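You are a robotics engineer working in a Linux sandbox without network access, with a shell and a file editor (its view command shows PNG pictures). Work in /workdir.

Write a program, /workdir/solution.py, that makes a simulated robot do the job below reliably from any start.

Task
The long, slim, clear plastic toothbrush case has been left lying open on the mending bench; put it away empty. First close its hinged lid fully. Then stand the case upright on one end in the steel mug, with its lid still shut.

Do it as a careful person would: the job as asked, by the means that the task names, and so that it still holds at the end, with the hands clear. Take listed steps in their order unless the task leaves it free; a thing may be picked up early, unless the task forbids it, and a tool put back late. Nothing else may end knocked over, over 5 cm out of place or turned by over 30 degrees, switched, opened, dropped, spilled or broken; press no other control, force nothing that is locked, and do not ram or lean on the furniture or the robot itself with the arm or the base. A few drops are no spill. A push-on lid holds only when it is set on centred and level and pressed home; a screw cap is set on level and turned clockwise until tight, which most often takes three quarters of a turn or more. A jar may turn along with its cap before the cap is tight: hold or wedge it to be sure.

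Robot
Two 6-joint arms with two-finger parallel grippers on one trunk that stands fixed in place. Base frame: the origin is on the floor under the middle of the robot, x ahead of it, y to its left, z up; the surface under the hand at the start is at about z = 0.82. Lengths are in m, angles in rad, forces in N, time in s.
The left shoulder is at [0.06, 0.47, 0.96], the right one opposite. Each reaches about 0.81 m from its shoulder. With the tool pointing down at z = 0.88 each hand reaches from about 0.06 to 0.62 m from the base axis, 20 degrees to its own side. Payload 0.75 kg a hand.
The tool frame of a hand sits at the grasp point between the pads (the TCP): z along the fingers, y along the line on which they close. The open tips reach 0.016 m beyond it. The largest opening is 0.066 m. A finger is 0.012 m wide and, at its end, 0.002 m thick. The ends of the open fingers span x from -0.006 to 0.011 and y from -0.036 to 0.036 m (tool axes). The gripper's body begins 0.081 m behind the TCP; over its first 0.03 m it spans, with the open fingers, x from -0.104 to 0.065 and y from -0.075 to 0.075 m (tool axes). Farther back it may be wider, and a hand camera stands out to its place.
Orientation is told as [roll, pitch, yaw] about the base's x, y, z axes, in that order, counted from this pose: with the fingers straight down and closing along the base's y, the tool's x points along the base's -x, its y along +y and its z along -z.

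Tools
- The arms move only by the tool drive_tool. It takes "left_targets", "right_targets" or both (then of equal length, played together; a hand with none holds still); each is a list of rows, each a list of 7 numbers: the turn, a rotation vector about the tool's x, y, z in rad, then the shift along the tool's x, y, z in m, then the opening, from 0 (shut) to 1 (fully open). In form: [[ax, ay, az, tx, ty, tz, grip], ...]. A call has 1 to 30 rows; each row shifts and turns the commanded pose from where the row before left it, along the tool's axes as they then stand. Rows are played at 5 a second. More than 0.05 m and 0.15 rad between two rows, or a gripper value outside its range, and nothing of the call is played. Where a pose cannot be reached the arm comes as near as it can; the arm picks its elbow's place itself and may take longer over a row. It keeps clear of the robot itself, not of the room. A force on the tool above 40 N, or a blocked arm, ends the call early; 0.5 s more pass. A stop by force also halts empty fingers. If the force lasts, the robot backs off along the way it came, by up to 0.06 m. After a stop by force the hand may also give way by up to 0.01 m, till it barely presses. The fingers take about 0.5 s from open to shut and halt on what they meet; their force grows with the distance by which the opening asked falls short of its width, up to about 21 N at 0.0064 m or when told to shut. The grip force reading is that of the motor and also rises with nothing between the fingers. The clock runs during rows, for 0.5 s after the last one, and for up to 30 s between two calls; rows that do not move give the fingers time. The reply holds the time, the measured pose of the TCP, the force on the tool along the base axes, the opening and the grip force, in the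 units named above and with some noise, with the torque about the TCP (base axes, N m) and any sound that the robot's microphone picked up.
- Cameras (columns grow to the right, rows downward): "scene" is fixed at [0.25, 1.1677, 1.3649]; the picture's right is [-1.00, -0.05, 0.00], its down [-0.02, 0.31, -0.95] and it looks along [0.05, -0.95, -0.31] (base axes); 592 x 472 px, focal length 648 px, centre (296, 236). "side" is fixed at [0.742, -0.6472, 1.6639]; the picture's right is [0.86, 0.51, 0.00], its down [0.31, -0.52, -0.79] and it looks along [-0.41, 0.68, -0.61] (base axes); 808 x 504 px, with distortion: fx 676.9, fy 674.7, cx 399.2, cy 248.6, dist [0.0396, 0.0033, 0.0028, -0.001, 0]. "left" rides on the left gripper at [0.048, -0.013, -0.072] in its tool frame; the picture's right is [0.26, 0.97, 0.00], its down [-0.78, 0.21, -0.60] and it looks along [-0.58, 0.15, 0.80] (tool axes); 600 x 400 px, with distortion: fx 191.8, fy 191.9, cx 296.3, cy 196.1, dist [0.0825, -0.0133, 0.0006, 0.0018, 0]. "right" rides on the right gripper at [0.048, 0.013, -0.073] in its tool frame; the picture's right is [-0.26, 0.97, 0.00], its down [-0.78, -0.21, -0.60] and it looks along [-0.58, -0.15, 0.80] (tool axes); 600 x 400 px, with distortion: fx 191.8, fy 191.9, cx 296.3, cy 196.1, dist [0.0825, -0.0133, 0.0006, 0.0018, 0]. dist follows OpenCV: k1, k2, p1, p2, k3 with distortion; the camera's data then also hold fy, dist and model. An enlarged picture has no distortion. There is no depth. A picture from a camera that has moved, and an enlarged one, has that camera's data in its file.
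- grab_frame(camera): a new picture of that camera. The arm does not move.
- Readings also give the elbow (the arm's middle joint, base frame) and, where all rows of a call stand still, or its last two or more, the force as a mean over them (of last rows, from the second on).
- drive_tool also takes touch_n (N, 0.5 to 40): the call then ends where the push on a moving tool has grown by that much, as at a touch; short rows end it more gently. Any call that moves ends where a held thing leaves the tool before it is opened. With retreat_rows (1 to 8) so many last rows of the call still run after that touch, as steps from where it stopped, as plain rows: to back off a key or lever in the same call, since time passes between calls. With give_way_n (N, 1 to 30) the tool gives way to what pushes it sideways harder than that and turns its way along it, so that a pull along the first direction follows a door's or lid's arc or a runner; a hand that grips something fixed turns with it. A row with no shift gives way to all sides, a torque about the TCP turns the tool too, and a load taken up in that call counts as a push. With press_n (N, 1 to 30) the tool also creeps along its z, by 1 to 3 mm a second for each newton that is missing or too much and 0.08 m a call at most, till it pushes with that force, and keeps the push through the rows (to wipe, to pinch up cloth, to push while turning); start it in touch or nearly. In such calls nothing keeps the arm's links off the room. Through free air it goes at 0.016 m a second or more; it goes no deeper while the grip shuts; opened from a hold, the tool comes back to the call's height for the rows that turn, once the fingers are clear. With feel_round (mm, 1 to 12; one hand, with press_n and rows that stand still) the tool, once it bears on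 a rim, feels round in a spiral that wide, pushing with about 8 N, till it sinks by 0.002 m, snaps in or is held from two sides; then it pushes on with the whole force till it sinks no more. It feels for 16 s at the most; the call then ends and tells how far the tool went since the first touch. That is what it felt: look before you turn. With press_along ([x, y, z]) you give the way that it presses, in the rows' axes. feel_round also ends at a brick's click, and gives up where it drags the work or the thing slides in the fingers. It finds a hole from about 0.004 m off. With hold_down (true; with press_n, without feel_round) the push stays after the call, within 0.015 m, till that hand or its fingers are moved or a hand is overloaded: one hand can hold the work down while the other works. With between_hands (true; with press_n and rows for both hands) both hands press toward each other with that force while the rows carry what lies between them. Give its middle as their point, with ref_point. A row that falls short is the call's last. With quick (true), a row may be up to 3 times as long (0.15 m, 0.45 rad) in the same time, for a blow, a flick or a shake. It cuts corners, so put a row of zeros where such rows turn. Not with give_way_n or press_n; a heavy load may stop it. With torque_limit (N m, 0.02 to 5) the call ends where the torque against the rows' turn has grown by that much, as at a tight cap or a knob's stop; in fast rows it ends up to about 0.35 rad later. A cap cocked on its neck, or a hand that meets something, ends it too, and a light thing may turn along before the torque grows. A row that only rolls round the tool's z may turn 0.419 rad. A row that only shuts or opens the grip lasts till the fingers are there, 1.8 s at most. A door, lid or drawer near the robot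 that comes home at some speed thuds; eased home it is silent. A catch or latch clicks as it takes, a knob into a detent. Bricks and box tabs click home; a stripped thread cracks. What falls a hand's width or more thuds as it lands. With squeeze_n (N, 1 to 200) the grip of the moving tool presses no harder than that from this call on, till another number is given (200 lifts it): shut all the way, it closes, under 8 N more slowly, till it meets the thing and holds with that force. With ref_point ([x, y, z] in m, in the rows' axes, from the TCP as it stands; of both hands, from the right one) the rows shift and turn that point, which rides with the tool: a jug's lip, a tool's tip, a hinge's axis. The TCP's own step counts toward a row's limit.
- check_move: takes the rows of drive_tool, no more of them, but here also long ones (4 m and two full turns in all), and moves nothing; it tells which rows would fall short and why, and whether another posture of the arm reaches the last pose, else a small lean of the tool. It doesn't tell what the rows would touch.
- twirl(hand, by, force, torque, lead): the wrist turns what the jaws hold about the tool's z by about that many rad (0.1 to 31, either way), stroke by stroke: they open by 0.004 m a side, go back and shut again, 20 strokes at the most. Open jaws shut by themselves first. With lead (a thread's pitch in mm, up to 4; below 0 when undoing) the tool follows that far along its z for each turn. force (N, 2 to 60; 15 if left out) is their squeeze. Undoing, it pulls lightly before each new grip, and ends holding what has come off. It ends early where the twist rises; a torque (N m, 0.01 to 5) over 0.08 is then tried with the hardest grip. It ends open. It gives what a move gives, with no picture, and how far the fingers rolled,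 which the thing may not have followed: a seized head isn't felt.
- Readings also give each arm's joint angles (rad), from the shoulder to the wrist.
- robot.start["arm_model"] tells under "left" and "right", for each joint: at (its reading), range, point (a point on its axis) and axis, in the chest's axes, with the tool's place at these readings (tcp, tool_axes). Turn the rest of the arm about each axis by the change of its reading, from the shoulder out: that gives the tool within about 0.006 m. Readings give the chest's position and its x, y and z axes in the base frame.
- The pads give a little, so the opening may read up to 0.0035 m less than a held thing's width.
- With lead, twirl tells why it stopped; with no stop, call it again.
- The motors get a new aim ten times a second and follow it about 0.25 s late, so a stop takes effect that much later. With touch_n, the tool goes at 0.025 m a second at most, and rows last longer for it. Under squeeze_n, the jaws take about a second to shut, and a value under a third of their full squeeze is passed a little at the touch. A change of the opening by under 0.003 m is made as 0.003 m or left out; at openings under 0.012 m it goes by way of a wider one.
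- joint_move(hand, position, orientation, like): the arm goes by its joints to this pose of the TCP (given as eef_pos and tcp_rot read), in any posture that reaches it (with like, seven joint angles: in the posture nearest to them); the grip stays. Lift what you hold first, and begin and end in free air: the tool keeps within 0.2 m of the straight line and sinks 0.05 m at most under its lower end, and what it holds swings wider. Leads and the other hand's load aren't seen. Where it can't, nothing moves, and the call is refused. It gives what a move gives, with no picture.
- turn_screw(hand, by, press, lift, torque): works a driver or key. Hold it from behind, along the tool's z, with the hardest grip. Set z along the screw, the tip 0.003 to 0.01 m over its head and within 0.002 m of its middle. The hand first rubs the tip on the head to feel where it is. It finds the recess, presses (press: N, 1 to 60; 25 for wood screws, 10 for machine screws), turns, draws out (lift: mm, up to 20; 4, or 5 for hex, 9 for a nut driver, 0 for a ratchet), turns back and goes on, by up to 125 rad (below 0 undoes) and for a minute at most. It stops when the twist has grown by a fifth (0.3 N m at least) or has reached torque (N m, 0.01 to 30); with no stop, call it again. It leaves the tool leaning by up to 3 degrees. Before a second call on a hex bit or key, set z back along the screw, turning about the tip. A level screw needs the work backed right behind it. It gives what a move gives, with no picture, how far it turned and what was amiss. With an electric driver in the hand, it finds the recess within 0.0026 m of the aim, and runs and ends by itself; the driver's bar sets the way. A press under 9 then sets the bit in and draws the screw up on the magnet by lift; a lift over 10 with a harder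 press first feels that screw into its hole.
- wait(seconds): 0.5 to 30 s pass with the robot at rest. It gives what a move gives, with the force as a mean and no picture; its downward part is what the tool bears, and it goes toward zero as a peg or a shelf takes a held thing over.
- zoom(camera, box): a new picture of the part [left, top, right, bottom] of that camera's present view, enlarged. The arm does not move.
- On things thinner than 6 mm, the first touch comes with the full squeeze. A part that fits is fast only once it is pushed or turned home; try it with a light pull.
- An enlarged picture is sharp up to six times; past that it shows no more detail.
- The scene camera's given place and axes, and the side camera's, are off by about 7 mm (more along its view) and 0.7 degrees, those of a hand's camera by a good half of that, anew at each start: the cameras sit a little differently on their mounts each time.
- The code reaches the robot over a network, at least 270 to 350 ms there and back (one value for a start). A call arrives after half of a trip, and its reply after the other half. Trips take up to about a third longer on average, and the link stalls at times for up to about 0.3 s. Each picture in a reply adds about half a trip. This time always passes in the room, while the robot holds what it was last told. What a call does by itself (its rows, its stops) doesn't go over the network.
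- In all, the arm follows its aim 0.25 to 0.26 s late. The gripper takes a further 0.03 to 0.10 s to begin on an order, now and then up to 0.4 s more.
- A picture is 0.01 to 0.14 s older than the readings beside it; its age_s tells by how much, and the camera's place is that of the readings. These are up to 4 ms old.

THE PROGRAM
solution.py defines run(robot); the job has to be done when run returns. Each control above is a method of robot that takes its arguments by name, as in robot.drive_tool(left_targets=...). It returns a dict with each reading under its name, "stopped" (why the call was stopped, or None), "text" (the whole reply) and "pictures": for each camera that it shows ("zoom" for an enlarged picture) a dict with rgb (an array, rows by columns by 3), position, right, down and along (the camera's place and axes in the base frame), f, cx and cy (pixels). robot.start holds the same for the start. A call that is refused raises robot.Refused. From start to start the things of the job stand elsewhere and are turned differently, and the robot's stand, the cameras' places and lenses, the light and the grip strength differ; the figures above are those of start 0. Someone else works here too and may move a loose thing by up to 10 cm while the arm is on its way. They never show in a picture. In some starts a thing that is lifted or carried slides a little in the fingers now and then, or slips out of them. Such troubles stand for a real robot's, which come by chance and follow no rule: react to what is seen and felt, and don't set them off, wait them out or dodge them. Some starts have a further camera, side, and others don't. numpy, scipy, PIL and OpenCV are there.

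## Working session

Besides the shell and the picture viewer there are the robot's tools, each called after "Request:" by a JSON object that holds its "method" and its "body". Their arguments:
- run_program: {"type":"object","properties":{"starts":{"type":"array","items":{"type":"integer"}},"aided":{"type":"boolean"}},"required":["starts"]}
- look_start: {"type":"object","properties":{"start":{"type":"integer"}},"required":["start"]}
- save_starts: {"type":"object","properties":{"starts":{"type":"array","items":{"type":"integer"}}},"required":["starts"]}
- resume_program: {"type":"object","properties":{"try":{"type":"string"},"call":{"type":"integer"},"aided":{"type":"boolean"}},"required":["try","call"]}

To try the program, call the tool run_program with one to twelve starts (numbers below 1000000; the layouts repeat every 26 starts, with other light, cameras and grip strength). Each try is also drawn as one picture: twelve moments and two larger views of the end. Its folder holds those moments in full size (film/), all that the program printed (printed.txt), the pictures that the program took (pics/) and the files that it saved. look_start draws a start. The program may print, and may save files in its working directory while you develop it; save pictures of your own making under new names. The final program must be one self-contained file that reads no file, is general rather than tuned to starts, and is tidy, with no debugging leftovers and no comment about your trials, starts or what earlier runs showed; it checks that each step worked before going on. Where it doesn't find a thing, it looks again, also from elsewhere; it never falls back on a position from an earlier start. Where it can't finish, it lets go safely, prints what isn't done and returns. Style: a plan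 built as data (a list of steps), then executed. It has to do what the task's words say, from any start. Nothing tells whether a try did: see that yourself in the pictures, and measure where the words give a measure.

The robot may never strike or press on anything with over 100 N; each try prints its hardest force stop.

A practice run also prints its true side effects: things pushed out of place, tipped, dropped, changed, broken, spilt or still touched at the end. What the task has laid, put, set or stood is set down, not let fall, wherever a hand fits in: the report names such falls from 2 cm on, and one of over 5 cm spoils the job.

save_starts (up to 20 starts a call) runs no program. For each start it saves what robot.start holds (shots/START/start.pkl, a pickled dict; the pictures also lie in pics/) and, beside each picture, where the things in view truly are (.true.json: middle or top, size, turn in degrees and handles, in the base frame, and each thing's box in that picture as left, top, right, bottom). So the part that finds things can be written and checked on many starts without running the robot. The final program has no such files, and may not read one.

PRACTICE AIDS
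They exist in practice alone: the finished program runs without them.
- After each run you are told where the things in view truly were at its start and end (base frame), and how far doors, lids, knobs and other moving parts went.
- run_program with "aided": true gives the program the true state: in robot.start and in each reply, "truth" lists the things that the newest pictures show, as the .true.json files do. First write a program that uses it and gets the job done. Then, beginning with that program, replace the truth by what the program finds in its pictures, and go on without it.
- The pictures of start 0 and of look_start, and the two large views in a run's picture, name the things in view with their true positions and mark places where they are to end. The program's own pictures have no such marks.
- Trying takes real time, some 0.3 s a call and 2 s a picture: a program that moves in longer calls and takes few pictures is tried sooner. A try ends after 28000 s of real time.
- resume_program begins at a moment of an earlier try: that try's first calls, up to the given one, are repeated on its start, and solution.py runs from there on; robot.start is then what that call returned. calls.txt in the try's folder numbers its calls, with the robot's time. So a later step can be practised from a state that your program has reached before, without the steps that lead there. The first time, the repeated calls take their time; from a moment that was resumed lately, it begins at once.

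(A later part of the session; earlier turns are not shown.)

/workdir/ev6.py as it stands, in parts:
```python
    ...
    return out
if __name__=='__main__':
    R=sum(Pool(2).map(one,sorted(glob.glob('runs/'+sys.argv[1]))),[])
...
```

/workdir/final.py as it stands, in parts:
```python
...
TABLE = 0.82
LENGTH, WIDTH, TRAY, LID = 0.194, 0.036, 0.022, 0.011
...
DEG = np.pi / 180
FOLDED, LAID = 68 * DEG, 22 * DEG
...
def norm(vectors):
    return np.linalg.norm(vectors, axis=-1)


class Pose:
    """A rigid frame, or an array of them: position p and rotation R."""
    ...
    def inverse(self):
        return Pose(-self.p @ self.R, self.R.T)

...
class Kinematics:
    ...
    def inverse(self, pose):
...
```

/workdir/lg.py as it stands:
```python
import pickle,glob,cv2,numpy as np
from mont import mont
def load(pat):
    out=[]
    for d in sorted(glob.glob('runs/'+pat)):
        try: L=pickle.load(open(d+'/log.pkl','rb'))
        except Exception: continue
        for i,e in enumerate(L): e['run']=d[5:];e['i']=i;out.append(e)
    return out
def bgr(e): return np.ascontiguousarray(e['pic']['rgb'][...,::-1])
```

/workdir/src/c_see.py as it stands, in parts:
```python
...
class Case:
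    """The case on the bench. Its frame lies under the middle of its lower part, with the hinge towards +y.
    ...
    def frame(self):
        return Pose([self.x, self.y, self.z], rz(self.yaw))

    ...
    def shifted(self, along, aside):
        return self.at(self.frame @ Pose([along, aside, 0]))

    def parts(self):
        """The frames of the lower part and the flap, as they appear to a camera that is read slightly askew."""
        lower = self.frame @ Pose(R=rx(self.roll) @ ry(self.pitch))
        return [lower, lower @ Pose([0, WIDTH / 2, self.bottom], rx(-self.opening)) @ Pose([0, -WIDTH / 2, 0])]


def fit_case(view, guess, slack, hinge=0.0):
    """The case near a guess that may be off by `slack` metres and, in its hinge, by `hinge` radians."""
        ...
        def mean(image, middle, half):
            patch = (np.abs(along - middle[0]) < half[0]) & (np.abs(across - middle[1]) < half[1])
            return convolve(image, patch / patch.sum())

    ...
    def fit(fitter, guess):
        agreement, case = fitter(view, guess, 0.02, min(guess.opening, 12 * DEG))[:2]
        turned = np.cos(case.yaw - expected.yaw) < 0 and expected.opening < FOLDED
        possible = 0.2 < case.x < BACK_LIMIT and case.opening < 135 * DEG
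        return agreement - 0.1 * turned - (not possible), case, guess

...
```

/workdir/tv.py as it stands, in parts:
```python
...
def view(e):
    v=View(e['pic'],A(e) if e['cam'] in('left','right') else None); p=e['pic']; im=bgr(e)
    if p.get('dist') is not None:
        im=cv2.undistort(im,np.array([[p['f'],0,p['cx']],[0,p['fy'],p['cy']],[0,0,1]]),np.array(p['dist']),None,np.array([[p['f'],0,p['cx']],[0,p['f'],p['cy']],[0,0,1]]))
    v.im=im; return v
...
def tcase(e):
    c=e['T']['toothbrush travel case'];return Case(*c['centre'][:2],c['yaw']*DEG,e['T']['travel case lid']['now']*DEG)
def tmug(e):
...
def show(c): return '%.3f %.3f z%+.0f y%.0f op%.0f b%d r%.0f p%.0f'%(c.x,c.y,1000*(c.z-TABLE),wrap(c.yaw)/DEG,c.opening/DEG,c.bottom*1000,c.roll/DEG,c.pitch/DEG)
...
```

View /workdir/v/a.png

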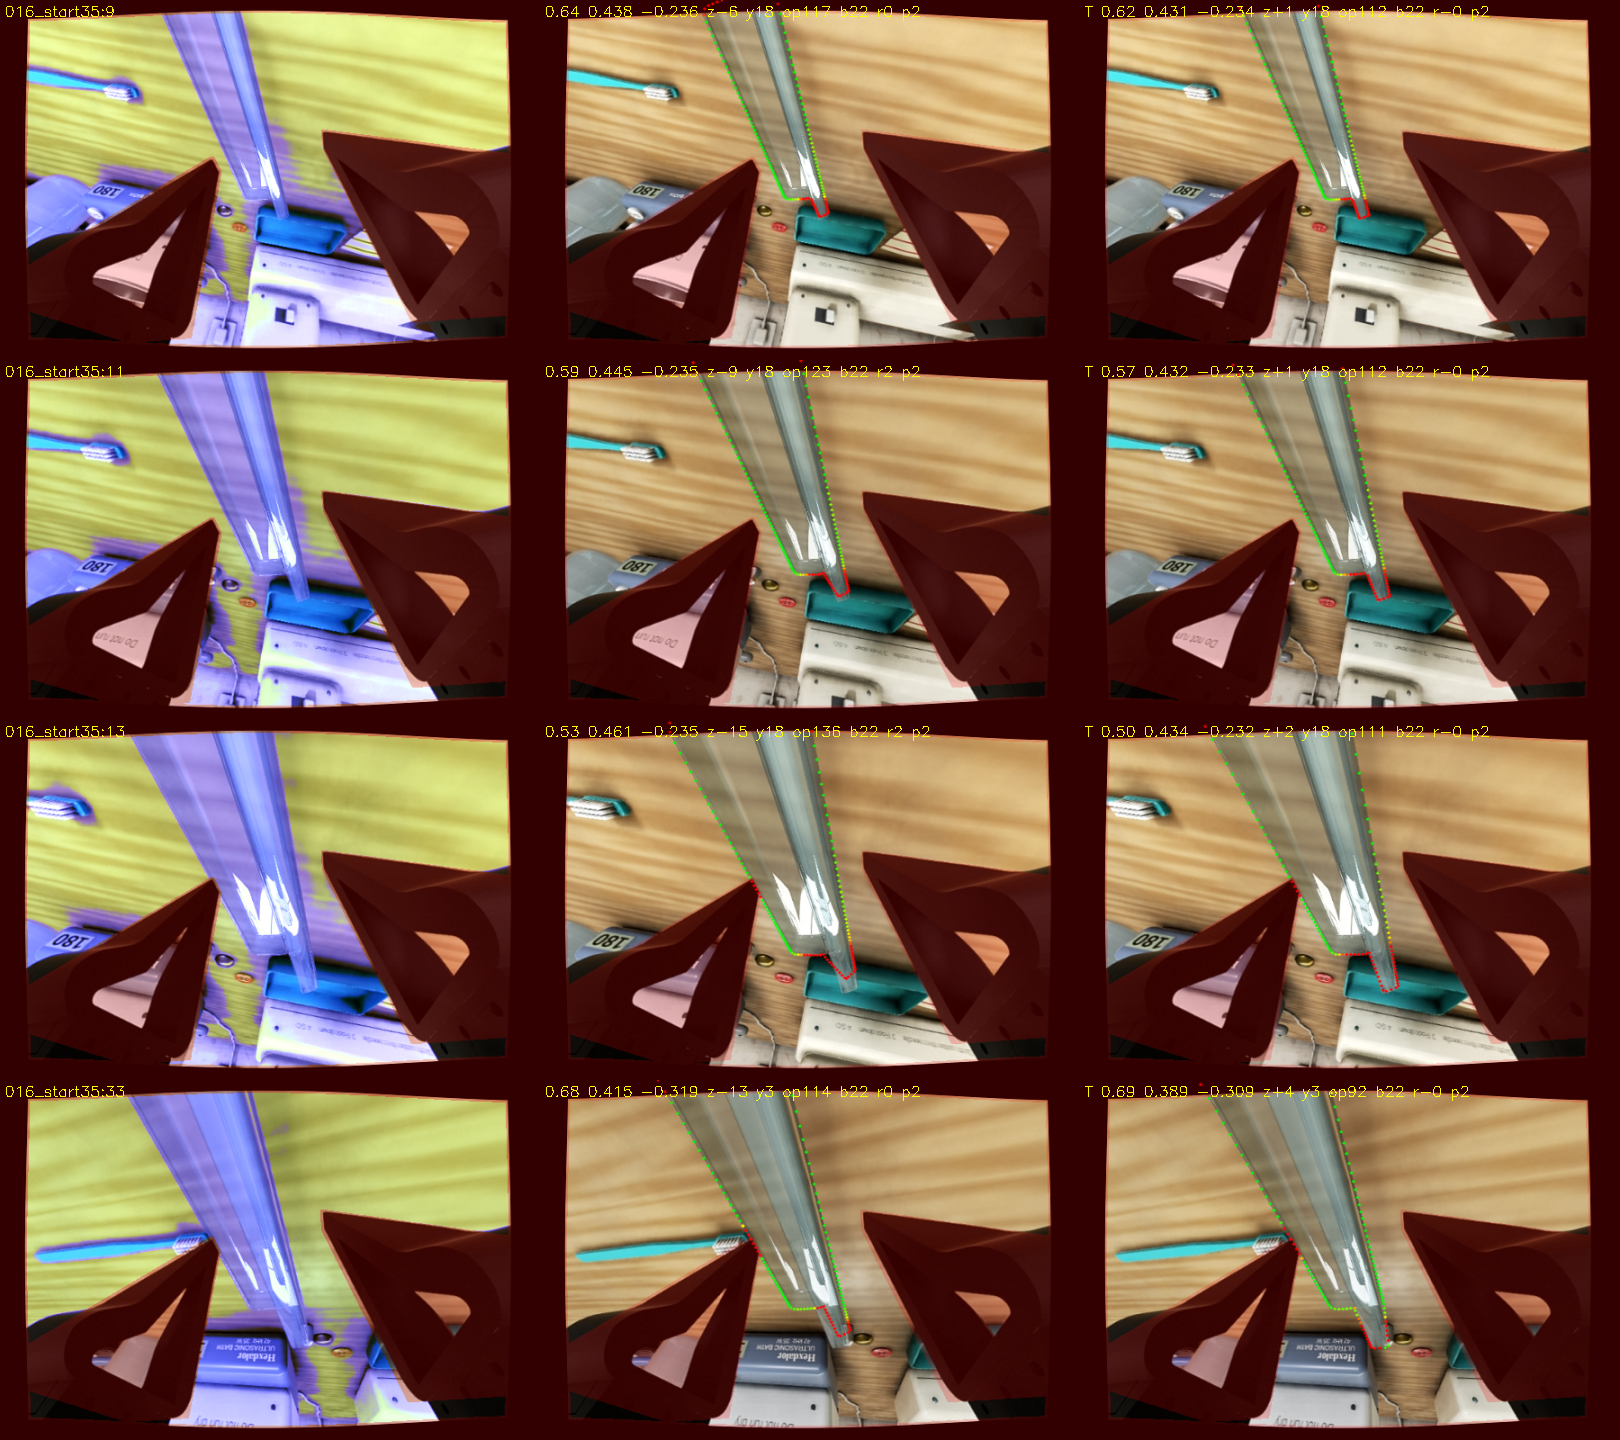

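```bash
cd /workdir; python - <<'E'
import json,glob
s=set()
for f in sorted(glob.glob('shots/*/pics/*.true.json')):
    for t in json.load(open(f))['things']:
        if 'lid' in t['name'] and 'case' in t['name']: s.add(json.dumps({k:v for k,v in t.items() if k in('now','range','from','to','shut','open','kind')})); last=t
print(s); print(last)
E
cat > ev7.py <<'E'
# chain replay of the fold approach: error of the hinge line at the last picture against a fit with the true opening
import sys
from tv import *
from multiprocessing import Pool
def one(d):
    L=load(d[5:]); out=[]; chains=[]; cur=[]
    for k,e in enumerate(L):
        if e['tag']=='fold' and not e['zoom'] and e['case']['opening']>FOLDED: cur.append(e)
        else:
            if cur: chains.append(cur)
            cur=[]
    for ch in chains:
        t=tcase(ch[-1]); c=Case(**ch[0]['case'])
        if len(ch)<4 or ch[-1]['T']['toothbrush travel case'].get('tilt',0)>3 or norm((t.frame.p-c.frame.p)[:2])>0.03: continue
        t=replace(t,yaw=t.yaw+np.pi*(np.cos(t.yaw-c.yaw)<0))
        refs=[]
        for e in ch[-3:]:
            r=t
            for _ in range(3): a,r=fit_case(view(e),r,0.01,1e-4)[:2]
            refs.append(r)
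        out.append((d[5:],ch[-1]['i'],c,t,refs,a))
    return out
if __name__=='__main__':
    R=sum(Pool(2).map(one,sorted(glob.glob('runs/'+sys.argv[1]))),[])
    pickle.dump([(r[0],r[1],vars(r[2]),vars(r[3]),[vars(x) for x in r[4]]) for r in R],open('v/refs.pkl','wb'))
    for d,i,c,t,refs,a in R:
        print(d.ljust(12),i,'true op %.0f'%(t.opening/DEG),'located',show(c).ljust(42),'ref z',[round(1000*(r.z-TABLE)) for r in refs],'d',(1000*(t.frame.inverse()@refs[-1].frame).p).round(),'%.2f'%a)
E
python ev7.py '01[3456]*'
```

```text
{'{"now": 110.0}'}
{'name': 'travel case lid', 'centre': [0.423, -0.196, 0.856], 'handles': [[0.422, -0.192, 0.874]], 'moves': 'turns', 'axis': [-0.94, -0.34, 0.0], 'pivot': [0.428, -0.21, 0.842], 'now': 110.0, 'shut_open': [0.0, 110.0], 'box': [278, 237, 334, 313]}
013_start1   8 true op 110 located 0.407 -0.034 z-8 y99 op111 b22 r-0 p2      ref z [-3, -2, -2] d [-9.  1. -2.] 0.99
013_start10  12 true op 110 located 0.470 -0.093 z+2 y124 op110 b22 r-2 p-2    ref z [4, 4, 4] d [ 7. -2.  4.] 0.53
013_start3   20 true op 110 located 0.420 0.006 z-6 y20 op86 b11 r-15 p0       ref z [1, 1, 2] d [1. 1. 2.] 0.71
013_start4   8 true op 110 located 0.364 -0.083 z-5 y79 op113 b22 r-1 p1      ref z [-1, -1, 0] d [ 0.  2. -0.] 0.97
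013_start5   10 true op 110 located 0.424 0.055 z-7 y167 op109 b22 r2 p-1      ref z [2, 2, 6] d [2. 0. 6.] 0.89
013_start6   9 true op 110 located 0.450 -0.066 z+6 y-11 op111 b22 r0 p-4     ref z [-8, -8, -10] d [  3.   6. -10.] 0.28
013_start7   8 true op 110 located 0.421 0.065 z+1 y-136 op111 b22 r1 p-1     ref z [-4, -4, -3] d [ 3. -2. -3.] 0.73
014_start1   8 true op 110 located 0.407 -0.033 z-8 y99 op111 b22 r-0 p2      ref z [-5, -5, -4] d [-6.  0. -4.] 0.96
014_start14  12 true op 110 located 0.437 -0.068 z-2 y59 op111 b22 r-1 p2      ref z [-4, -2, -2] d [-3. -5. -2.] 0.77
014_start15  9 true op 110 located 0.386 0.107 z+0 y-149 op111 b22 r-0 p-1    ref z [2, 2, 1] d [-5. -4.  1.] 0.70
014_start16  8 true op 110 located 0.415 -0.075 z+7 y-45 op118 b22 r-0 p-2    ref z [9, 9, 8] d [ 4. -1.  8.] 0.67
014_start16  14 true op 65 located 0.405 -0.086 z+8 y-43 op71 b22 r-1 p-0     ref z [10, 10, 11] d [-8.  3. 11.] 0.88
014_start3   9 true op 110 located 0.419 0.009 z-7 y20 op111 b22 r-2 p0       ref z [2, 2, 3] d [1. 2. 3.] 0.66
014_start4   8 true op 110 located 0.364 -0.085 z-4 y78 op112 b22 r-1 p1      ref z [-1, -1, 0] d [ 0.  2. -0.] 0.97
015_start17  8 true op 110 located 0.454 -0.067 z+7 y83 op110 b22 r-0 p-0     ref z [0, 0, 1] d [-3.  2.  1.] 0.99
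015_start18  12 true op 110 located 0.422 0.055 z-6 y-143 op112 b22 r-0 p-1    ref z [-3, -2, -2] d [ 2.  1. -2.] 0.77
015_start19  9 true op 110 located 0.333 -0.057 z+2 y-92 op109 b22 r1 p-3     ref z [-5, -8, -8] d [ 2.  3. -8.] 0.91
015_start20  8 true op 110 located 0.444 -0.092 z-3 y167 op111 b22 r0 p-1     ref z [1, 0, 0] d [-0.  2. -0.] 0.88
015_start22  8 true op 110 located 0.354 -0.183 z-10 y80 op109 b22 r-1 p3     ref z [0, 0, 0] d [-5. -3.  0.] 0.99
015_start23  8 true op 110 located 0.408 -0.051 z+6 y177 op114 b22 r0 p2      ref z [4, 3, 3] d [ 5. -5.  3.] 0.53
015_start24  8 true op 110 located 0.427 0.065 z-6 y-57 op113 b22 r-0 p4      ref z [-2, -1, 0] d [-10.   5.  -0.] 0.78
015_start25  8 true op 110 located 0.359 -0.315 z-2 y55 op110 b22 r0 p2       ref z [2, 3, 3] d [-6. -0.  3.] 0.87
016_start26  10 true op 110 located 0.386 0.037 z-4 y78 op112 b22 r-0 p-2      ref z [-1, 1, 1] d [6. 2. 1.] 0.96
016_start28  14 true op 110 located 0.431 0.021 z-2 y-136 op110 b22 r1 p-1     ref z [-4, -3, -3] d [ 3.  2. -3.] 0.83
016_start31  11 true op 110 located 0.418 0.058 z-2 y167 op108 b22 r1 p-2      ref z [1, 1, 5] d [2. 0. 5.] 0.90
016_start31  17 true op 110 located 0.412 0.055 z+0 y172 op109 b22 r1 p-2      ref z [1, 1, 1] d [ 1. -2.  1.] 0.94
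016_start32  11 true op 110 located 0.446 -0.066 z+5 y-11 op110 b22 r-0 p-4    ref z [-6, -5, -5] d [ 5.  8. -5.] 0.51
016_start33  10 true op 110 located 0.424 0.070 z-2 y-136 op108 b22 r-1 p-1    ref z [-4, -4, -3] d [ 3.  0. -3.] 0.76
016_start34  15 true op 110 located 0.510 -0.375 z-2 y133 op113 b22 r3 p-1     ref z [0, -1, 0] d [ 5.  3. -0.] 0.69
016_start35  13 true op 110 located 0.429 -0.227 z-7 y20 op122 b22 r0 p3       ref z [2, 2, 2] d [-3. -4.  2.] 0.49
016_start35  33 true op 94 located 0.392 -0.314 z-3 y3 op96 b22 r-0 p2        ref z [7, 4, 5] d [-7. -1.  5.] 0.70
016_start36  14 true op 110 located 0.406 -0.159 z-1 y120 op113 b22 r-1 p1     ref z [5, 4, 6] d [-2.  1.  6.] 0.74
016_start37  10 true op 110 located 0.396 -0.258 z+1 y103 op111 b22 r-1 p-1    ref z [-1, 0, 0] d [ 2. -1.  0.] 1.00
016_start39  10 true op 110 located 0.384 -0.214 z+2 y-100 op110 b22 r-0 p0    ref z [1, 2, 2] d [-1.  1.  2.] 0.85
```

```bash
cd /workdir; cat > ev8.py <<'E'
import sys
from tv import *
from multiprocessing import Pool
import tv
REF=pickle.load(open('v/refs.pkl','rb'))
def pinch(c): return (c.parts()[1]@Pose([0,WIDTH/2-0.015,c.flap/2])).p
def refit2(view, guess, slack, hinge):
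    def best_of(seeds):
        return max((fit_case(view, seed, slack, hinge) for seed in seeds),
                   key=lambda fit: 0.25 * fit[0] + 0.75 * fit[2] - 1.2 * norm(fit[1].frame.p - guess.frame.p))[:2]
    _, case = best_of([guess.shifted(0, aside) for aside in (0, -slack, slack)])
    along = (case.frame.inverse() @ guess.frame).p[0]
    case = replace(guess, x=case.x, y=case.y, yaw=case.yaw)
    return best_of(case.shifted(along + shift, 0) for shift in (0, -0.018, 0.018, -0.04, 0.04))
def one(r):
    d,i,c0,t,refs=r; L=load(d); ch=[]; k=i
    while L[k]['tag']=='fold' and not L[k]['zoom'] and L[k]['case']['opening']>FOLDED: ch.insert(0,L[k]); k-=1
    V=[view(e) for e in ch]; c0=Case(**c0); ref=Case(**refs[-1]); out=[]
    if c0.bottom!=TRAY: return None
    for mode in MODES:
        c=c0
        if 'c' in mode: c=replace(c,opening=min(c.opening,110*DEG))
        op=c.opening
        if 'z' in mode: c=replace(c,z=TABLE)
        for v in V:
            g=c
            if 'a' in mode: g=replace(g,opening=op)
            if 'h' in mode: g=replace(g,z=(g.z+TABLE)/2)
            if 'r' in mode: g=replace(g,roll=0.0)
            h=(1 if 't' in mode else 4)*DEG
            a,c=(refit2 if '2' in mode else refit_case)(v,g,0.014,h)
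        e=1000*(pinch(c)-pinch(ref))@ref.frame.R
        out.append(np.r_[e,1000*(c.z-ref.z),a])
    return d,np.array(out)
MODES=sys.argv[1].split(',')
if __name__=='__main__':
    R=[r for r in Pool(2).map(one,REF) if r]
    for d,o in R: print(d.ljust(12),' | '.join('%4.0f %3.0f %3.0f %3.0f'%tuple(x[:4]) for x in o))
    X=np.array([o for d,o in R])
    for k,m in enumerate(MODES): print(m,'rms',np.sqrt((X[:,k,:4]**2).mean(0)).round(1),'max',np.abs(X[:,k,:4]).max(0).round(1),'agree',X[:,k,4].mean().round(3))
E
time python ev8.py -,a2,ca2,ca2t,ca2th,ca2thr
```

```text
013_start1     -0  -0   0   0 |   -0   0   0   0 |   -0   0  -0   0 |    0   0  -0  -0 |    0   0  -0  -0 |    0  -0  -0  -0
013_start10   -10  -1  -5  -5 |   -3   0  -1  -1 |   -1  -0  -0  -0 |   -3   0  -1  -1 |   -4  -0  -2  -1 |    0   0   1   0
013_start4     -0  -1  -0  -1 |   -0  -1  -1  -1 |   -0  -1  -1  -1 |   -0  -0  -0  -0 |   -0  -0  -0  -0 |   -0   0   0   0
013_start5     -0  -0  -4  -3 |   -0  -0  -5  -3 |   -0  -0  -5  -3 |   -0  -0  -6  -4 |   -0  -0  -6  -3 |   -0   0  -0  -0
013_start6      1   3   5   5 |    1   3   5   6 |    1   3   5   6 |    1   3   5   5 |    1   3   5   6 |    1   3   6   6
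013_start7      0   0   0   0 |    0   0   0   0 |   -0   0   0   0 |   -0   0  -0  -0 |   -0   0  -0  -0 |   -0  -0   0   0
014_start1     -0  -0  -0  -0 |   -0  -0  -0  -0 |   -0  -0  -0  -0 |    0  -0  -0  -0 |   -0  -0   0   0 |   -0  -0   0   0
014_start14     0  -1  -2  -2 |   -0  -0  -0  -0 |   -0  -0  -0  -0 |   -0  -0  -0  -0 |   -0  -0  -0  -0 |   -0   0   0   0
014_start15     7  -1  -5  -4 |    2  -0  -1  -1 |    2  -0  -1  -1 |    1  -0  -1  -1 |    2  -0  -1  -1 |   -1   0   1   1
014_start16    -0  -0   0  -0 |   -0  -0   0  -0 |   -0  -0   0  -0 |    0   0  -0  -0 |    0   0  -0   0 |   -0  -0   1   0
014_start16     3   2  -3  -4 |    5   1  -0  -1 |    5   1  -0  -1 |    5   1  -1  -1 |    4   1  -3  -3 |    7   3  -7  -7
014_start3      0  -2  -2  -2 |   -0  -0   0   0 |   -0  -0   0   0 |   -0  -0  -0  -0 |    0  -0  -0  -0 |   -0  -0   0   0
014_start4     -0  -1  -1  -1 |   -0  -1  -0  -1 |   -0  -1  -0  -0 |    0  -0  -0  -0 |    0  -0  -0  -0 |   -0  -0   0   0
015_start17    -0   0   0   0 |    0   0  -0   0 |   -0   0   0   0 |    0  -0  -0  -0 |    0  -0  -0  -0 |   -0   0   0   0
015_start18    -0  -0  -1  -1 |   -0  -0  -0  -0 |    0  -0  -0  -0 |    0  -0  -0  -0 |    0  -0   0  -0 |   -0  -0  -0  -0
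015_start19    -3  -0  -2  -1 |   -1  -0  -0  -0 |   -1  -0  -0  -0 |   -0   0   0   0 |    1   0   0   0 |   -0   0  -1  -0
015_start20   -12  -1  -9  -7 |   -2  -0  -1  -1 |   -2  -0  -1  -1 |    1   0   1   0 |    1  -0   1   0 |    0   0   1   0
015_start22     1  -0  -0  -0 |    0   0  -0  -0 |    0   0  -0  -0 |    1  -0  -0  -0 |    1  -0  -0  -0 |    0   0   0   0
015_start23    -5  -1  -3  -3 |   -2  -0  -1  -1 |   -0  -0  -0  -0 |    0  -0   0   0 |   -0  -0  -0  -0 |   -1  -0  -0  -0
015_start24     6  -0  -5  -4 |    3  -0  -3  -2 |    1   0  -1  -1 |    1   0  -1  -0 |   -0   0  -0  -0 |   -0   0   0   0
015_start25     7  -2  -5  -4 |    1  -0  -1  -1 |    1  -0  -1  -1 |    2  -0  -1  -1 |    2  -1  -2  -1 |    2  -0  -1  -1
016_start26    -1  -0  -0  -0 |   -0  -0  -0  -0 |   -1  -0  -0  -0 |   -1  -0  -0   0 |   -1  -0  -0  -0 |   -1  -0  -0  -0
016_start28     0  -0  -0  -0 |   -0  -0  -0  -0 |   -0  -0  -0  -0 |    0   0   0   0 |   -0   0   0   0 |   -0   0  -0  -0
016_start31    -0   0  -1  -0 |   -0   0  -2  -1 |   -0   0  -2  -1 |   -0   0  -2  -1 |   -0   0  -2  -1 |   -0   0  -1  -0
016_start31    -0   0  -0   0 |   -0   0  -0  -0 |   -0   0  -0  -0 |   -0   0  -0   0 |   -0   0  -0   0 |    0   0   0   0
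016_start32    -4  -0   1   0 |   -4   0   1   1 |   -4   0   1   1 |   -4   0   1   0 |   -4   0   1   1 |   -4   0   1   1
016_start33    -0  -0  -0  -0 |   -0   0  -1  -0 |   -0   0  -1  -0 |   -0   0  -0  -0 |   -0   0  -0   0 |   -0   0  -0  -0
016_start34    -1  -0  -0  -1 |   -1  -0   0  -0 |    0  -0   0  -0 |    0  -0   0   0 |    0  -0  -0  -0 |   -0  -0  -0  -0
016_start35    28  -9 -20 -16 |   12  -5 -10  -8 |    3  -1  -3  -2 |    2  -1  -2  -2 |    1  -0  -2  -1 |   -1   0   1   0
016_start35    25  -7 -22 -18 |    2   0  -2  -1 |    2   0  -2  -1 |   -2   0   1   1 |    0   1  -2  -1 |    1   1  -1  -0
016_start36    13  -4  -9  -7 |   10  -3  -7  -5 |    9  -3  -6  -5 |    7  -2  -5  -4 |    6  -2  -4  -3 |    0   0  -0  -0
016_start37    -2  -0  -1  -1 |   -1  -0  -1  -1 |   -0  -0  -0  -0 |   -0  -0  -0  -0 |   -0  -0  -0  -0 |    0  -0   0   0
016_start39    -1  -0  -1  -1 |   -1  -0  -1  -1 |   -1  -0  -1  -1 |   -0  -0  -0  -0 |   -1  -0  -0  -0 |   -1  -0  -0  -0
- rms [7.8 2.3 6.1 5. ] max [27.9  8.8 21.6 18. ] agree 0.814
a2 rms [3.2 1.1 2.6 2.1] max [12.4  4.5  9.9  8.4] agree 0.806
ca2 rms [2.  0.8 1.9 1.5] max [8.8 3.3 6.2 5.6] agree 0.805
ca2t rms [1.9 0.7 1.8 1.4] max [7.  3.2 6.1 5.5] agree 0.805
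ca2th rms [1.7 0.7 1.8 1.4] max [5.5 3.2 5.8 5.6] agree 0.805
ca2thr rms [1.5 0.8 1.6 1.6] max [6.9 3.3 6.8 6.9] agree 0.799
real	2m20.653s
user	4m18.232s
sys	0m1.557s
```

```bash
cd /workdir; sed -i "s/h=(1 if 't' in mode else 4)\*DEG/h=(1 if 't' in mode else 2 if 'u' in mode else 4)*DEG/" ev8.py; time python ev8.py car,caur,caurh,ca2r | tail -12
```

```text
016_start32    -4  -0   1   0 |   -4  -0   1   1 |   -4  -0   1   0 |   -4  -0   1   1
016_start33    -0  -0  -1  -0 |   -0   0  -1  -0 |   -0   0  -1  -0 |   -0   0  -1  -0
016_start34    -1  -0  -0  -0 |   -1  -0  -1  -1 |   -1  -0  -1  -0 |   -1  -0  -1  -1
016_start35     7  -3  -6  -5 |    3  -1  -3  -2 |    3  -1  -2  -2 |   -1   0   1   0
016_start35    17  -4 -14 -12 |   -1   0  -0   0 |    0  -0  -1  -0 |    1  -0  -1  -0
016_start36     9  -3  -6  -5 |    7  -2  -5  -4 |    6  -2  -4  -3 |    9  -3  -6  -5
016_start37    -2  -0  -2  -2 |   -1  -0  -1  -1 |   -1  -0  -1  -1 |   -0  -0  -0  -0
016_start39    -2  -0  -1  -1 |   -1  -0  -1  -1 |   -1  -0  -1  -1 |   -1  -0  -1  -1
car rms [4.  1.2 3.4 2.8] max [16.9  3.8 14.4 11.7] agree 0.807
caur rms [2.1 0.8 1.7 1.5] max [7.1 3.1 5.7 5.7] agree 0.804
caurh rms [2.1 0.9 1.9 1.7] max [5.8 3.1 5.6 5.5] agree 0.805
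ca2r rms [2.1 0.8 1.5 1.3] max [9.3 3.1 5.8 5.6] agree 0.802
real	1m43.417s
user	3m10.189s
sys	0m1.688s
```

```bash
cd /workdir; for s in 26 28 31 33 34 36 39; do echo "== $s"; grep -B4 -A1 SETBACK runs/016_start$s/trace.txt | cut -c1-190; done
```

```text
== 26
   92.3 l 2 [388 83 859] lag [-1 -0 0] F [-10 10 3] w 0.066 | [419 43 831] y126.0 t0 lid -0.0 mug [441 278] 
 #18 track 0.61 0.414 0.042 z-1 y-59 op0 b22 r1 p-0
   94.4 l 2 [394 75 843] lag [-1 -0 1] F [-9 11 3] w 0.066 | [419 43 831] y126.0 t0 lid -0.0 mug [441 278] 
 #19 track 0.46 0.413 0.042 z-0 y-60 op0 b22 r1 p0
SETBACK the case is not where it was
   96.2 l 1 [394 74 843] lag [-0 -1 1] F [-8 9 3] w 0.066 | [419 43 831] y126.0 t0 lid -0.0 mug [441 278] 
== 28
   33.1 r 2 [442 -126 923] lag [-0 -0 0] F [-17 -13 -3] w 0.066 | [444 -57 831] y-132.0 t0 lid 110.0 mug [362 192] 
 #7 track 0.86 0.444 -0.061 z-3 y-130 op108 b22 r1 p-1
   35.6 r 3 [438 -119 896] lag [-1 0 1] F [3 3 7] w 0.066 | [434 1 831] y-136.0 t0 lid 110.0 mug [362 192] 
 #8 track -1.10 0.457 -0.016 z+9 y-125 op110 b22 r0 p1
SETBACK the case is not where it was
   37.5 r 1 [438 -119 895] lag [-1 -0 -0] F [2 2 6] w 0.066 | [430 24 831] y-138.0 t0 lid 110.0 mug [362 192] 
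--
 #28 mouth_tint -1 0.1s
ERECT
   JUMP l [414 10 975] -> [414 11 975] time: 140.5
   140.5 l 20 [414 11 975] lag [-1 -0 -1] F [-3 2 -1] w 0.0 | [383 -37 831] y-108.0 t0 lid -0.0 mug [362 192] 
SETBACK stopped in row 5 (left hand): the held thing left the tool; the commanded pose is now the measured one
   141.8 l 1 [413 11 975] lag [-1 -0 -1] F [-10 10 -6] w 0.016 | [383 -37 831] y-108.0 t0 lid -0.0 mug [362 192] 
--
 #33 fit_rim 0.85 [0.36  0.19  0.904] 0.1s
 #33 mouth_tint -1 0.1s
 #33 fit_rim 0.00 [0.32  0.139 0.908] 0.1s
 #33 mouth_tint nan 0.1s
SETBACK the case is not in the mug
SURVEY
== 31
   50.4 r 1 [376 48 880] lag [1 -1 2] F [-14 -27 -3] w 0.0661 | [426 63 831] y165.0 t0 lid 110.0 mug [478 172] 
   51.9 r 1 [375 49 879] lag [0 0 2] F [-9 -17 1] w 0.0118 | [427 71 833] y165.0 t3 lid 110.0 mug [478 172] 
   JUMP r [374 19 900] -> [374 20 900] time: 55.3
   55.3 r 18 [374 20 900] lag [0 0 0] F [8 14 2] w 0.0 | [419 60 831] y170.0 t0 lid 109.8 mug [478 172] 
SETBACK stopped in row 5 (right hand): the held thing left the tool; the commanded pose is now the measured one
   56.6 r 1 [373 20 899] lag [-0 1 -0] F [6 10 0] w 0.016 | [419 60 831] y170.0 t0 lid 109.8 mug [478 172] 
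--
   149.0 l 2 [361 -16 864] lag [1 1 -3] F [3 -1 5] w 0.0661 | [339 -56 831] y-113.0 t0 lid -0.0 mug [478 172] 
 #25 track 0.56 0.344 -0.061 z+7 y-110 op0 b22 r-2 p-3
   151.1 l 2 [358 -25 848] lag [1 0 -2] F [-14 17 3] w 0.0661 | [339 -56 831] y-113.0 t0 lid -0.0 mug [478 172] 
 #26 track 0.41 0.344 -0.060 z+7 y-110 op0 b22 r-2 p-3
SETBACK the case is not where it was
   153.1 l 1 [358 -26 848] lag [1 -0 -2] F [-10 14 3] w 0.0661 | [339 -56 831] y-113.0 t0 lid -0.0 mug [478 172] 
== 33
   100.9 l 2 [399 81 860] lag [1 0 0] F [5 -2 5] w 0.066 | [368 42 831] y-128.0 t0 lid -0.0 mug [500 301] 
 #19 track 0.64 0.366 0.044 z+1 y-131 op0 b22 r-2 p-0
   103.0 l 2 [391 74 844] lag [0 0 0] F [4 -3 4] w 0.066 | [368 42 831] y-128.0 t0 lid -0.0 mug [500 301] 
 #20 track 0.49 0.367 0.044 z+2 y-131 op0 b22 r-1 p-0
SETBACK the case is not where it was
   105.0 l 1 [390 74 843] lag [-1 1 -1] F [4 -2 5] w 0.066 | [368 42 831] y-128.0 t0 lid -0.0 mug [500 301] 
== 34
   37.2 r 3 [407 -329 897] lag [2 1 3] F [-8 -3 2] w 0.0658 | [439 -306 831] y138.0 t0 lid 110.0 mug [441 63] 
 #8 track 1.00 0.439 -0.314 z-4 y141 op110 b22 r3 p-0
   39.3 r 2 [411 -333 881] lag [0 -0 1] F [1 2 7] w 0.0658 | [482 -345 831] y134.0 t0 lid 110.0 mug [441 63] 
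 #9 track 0.16 0.466 -0.325 z-3 y133 op109 b22 r3 p1
SETBACK the case is not where it was
   41.1 r 1 [411 -333 880] lag [0 -0 -0] F [-1 0 5] w 0.0658 | [511 -371 831] y130.0 t0 lid 110.0 mug [441 63] 
== 36
   36.4 r 3 [435 -184 922] lag [-0 -1 -3] F [16 10 -0] w 0.0659 | [461 -158 831] y119.0 t0 lid 110.0 mug [384 46] 
 #7 track 0.69 0.463 -0.154 z+2 y118 op114 b22 r-1 p1
   38.8 r 3 [436 -179 899] lag [0 -2 -0] F [3 0 6] w 0.0659 | [404 -164 831] y120.0 t0 lid 110.0 mug [384 46] 
 #8 track -0.46 0.473 -0.180 z+7 y127 op117 b22 r0 p-1
SETBACK the case is not where it was
   40.8 r 1 [436 -178 898] lag [0 -2 -1] F [2 2 4] w 0.0659 | [403 -164 831] y120.0 t0 lid 110.0 mug [384 46] 
== 39
   89.9 r 1 [362 -248 843] lag [-0 1 -2] F [12 6 -6] w 0.0657 | [367 -209 831] y-100.0 t0 lid -0.0 mug [511 -5] 
   91.7 r 1 [360 -248 844] lag [-2 -0 -2] F [7 4 -1] w 0.0351 | [366 -210 831] y-100.0 t0 lid -0.0 mug [511 -5] 
   93.3 r 4 [361 -249 883] lag [-1 -0 -2] F [-2 1 -10] w 0.0354 | [367 -211 848] y-100.0 t0 lid 0.0 mug [511 -5] 
 #21 fit_held 0.99 end moved [-1 -3 -22] 0.9s
SETBACK the case has slid in the fingers
   97.7 r 10 [361 -247 898] lag [0 0 2] F [-2 -2 3] w 0.0354 | [366 -211 862] y-99.0 t3 lid 0.0 mug [511 -5] 
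```

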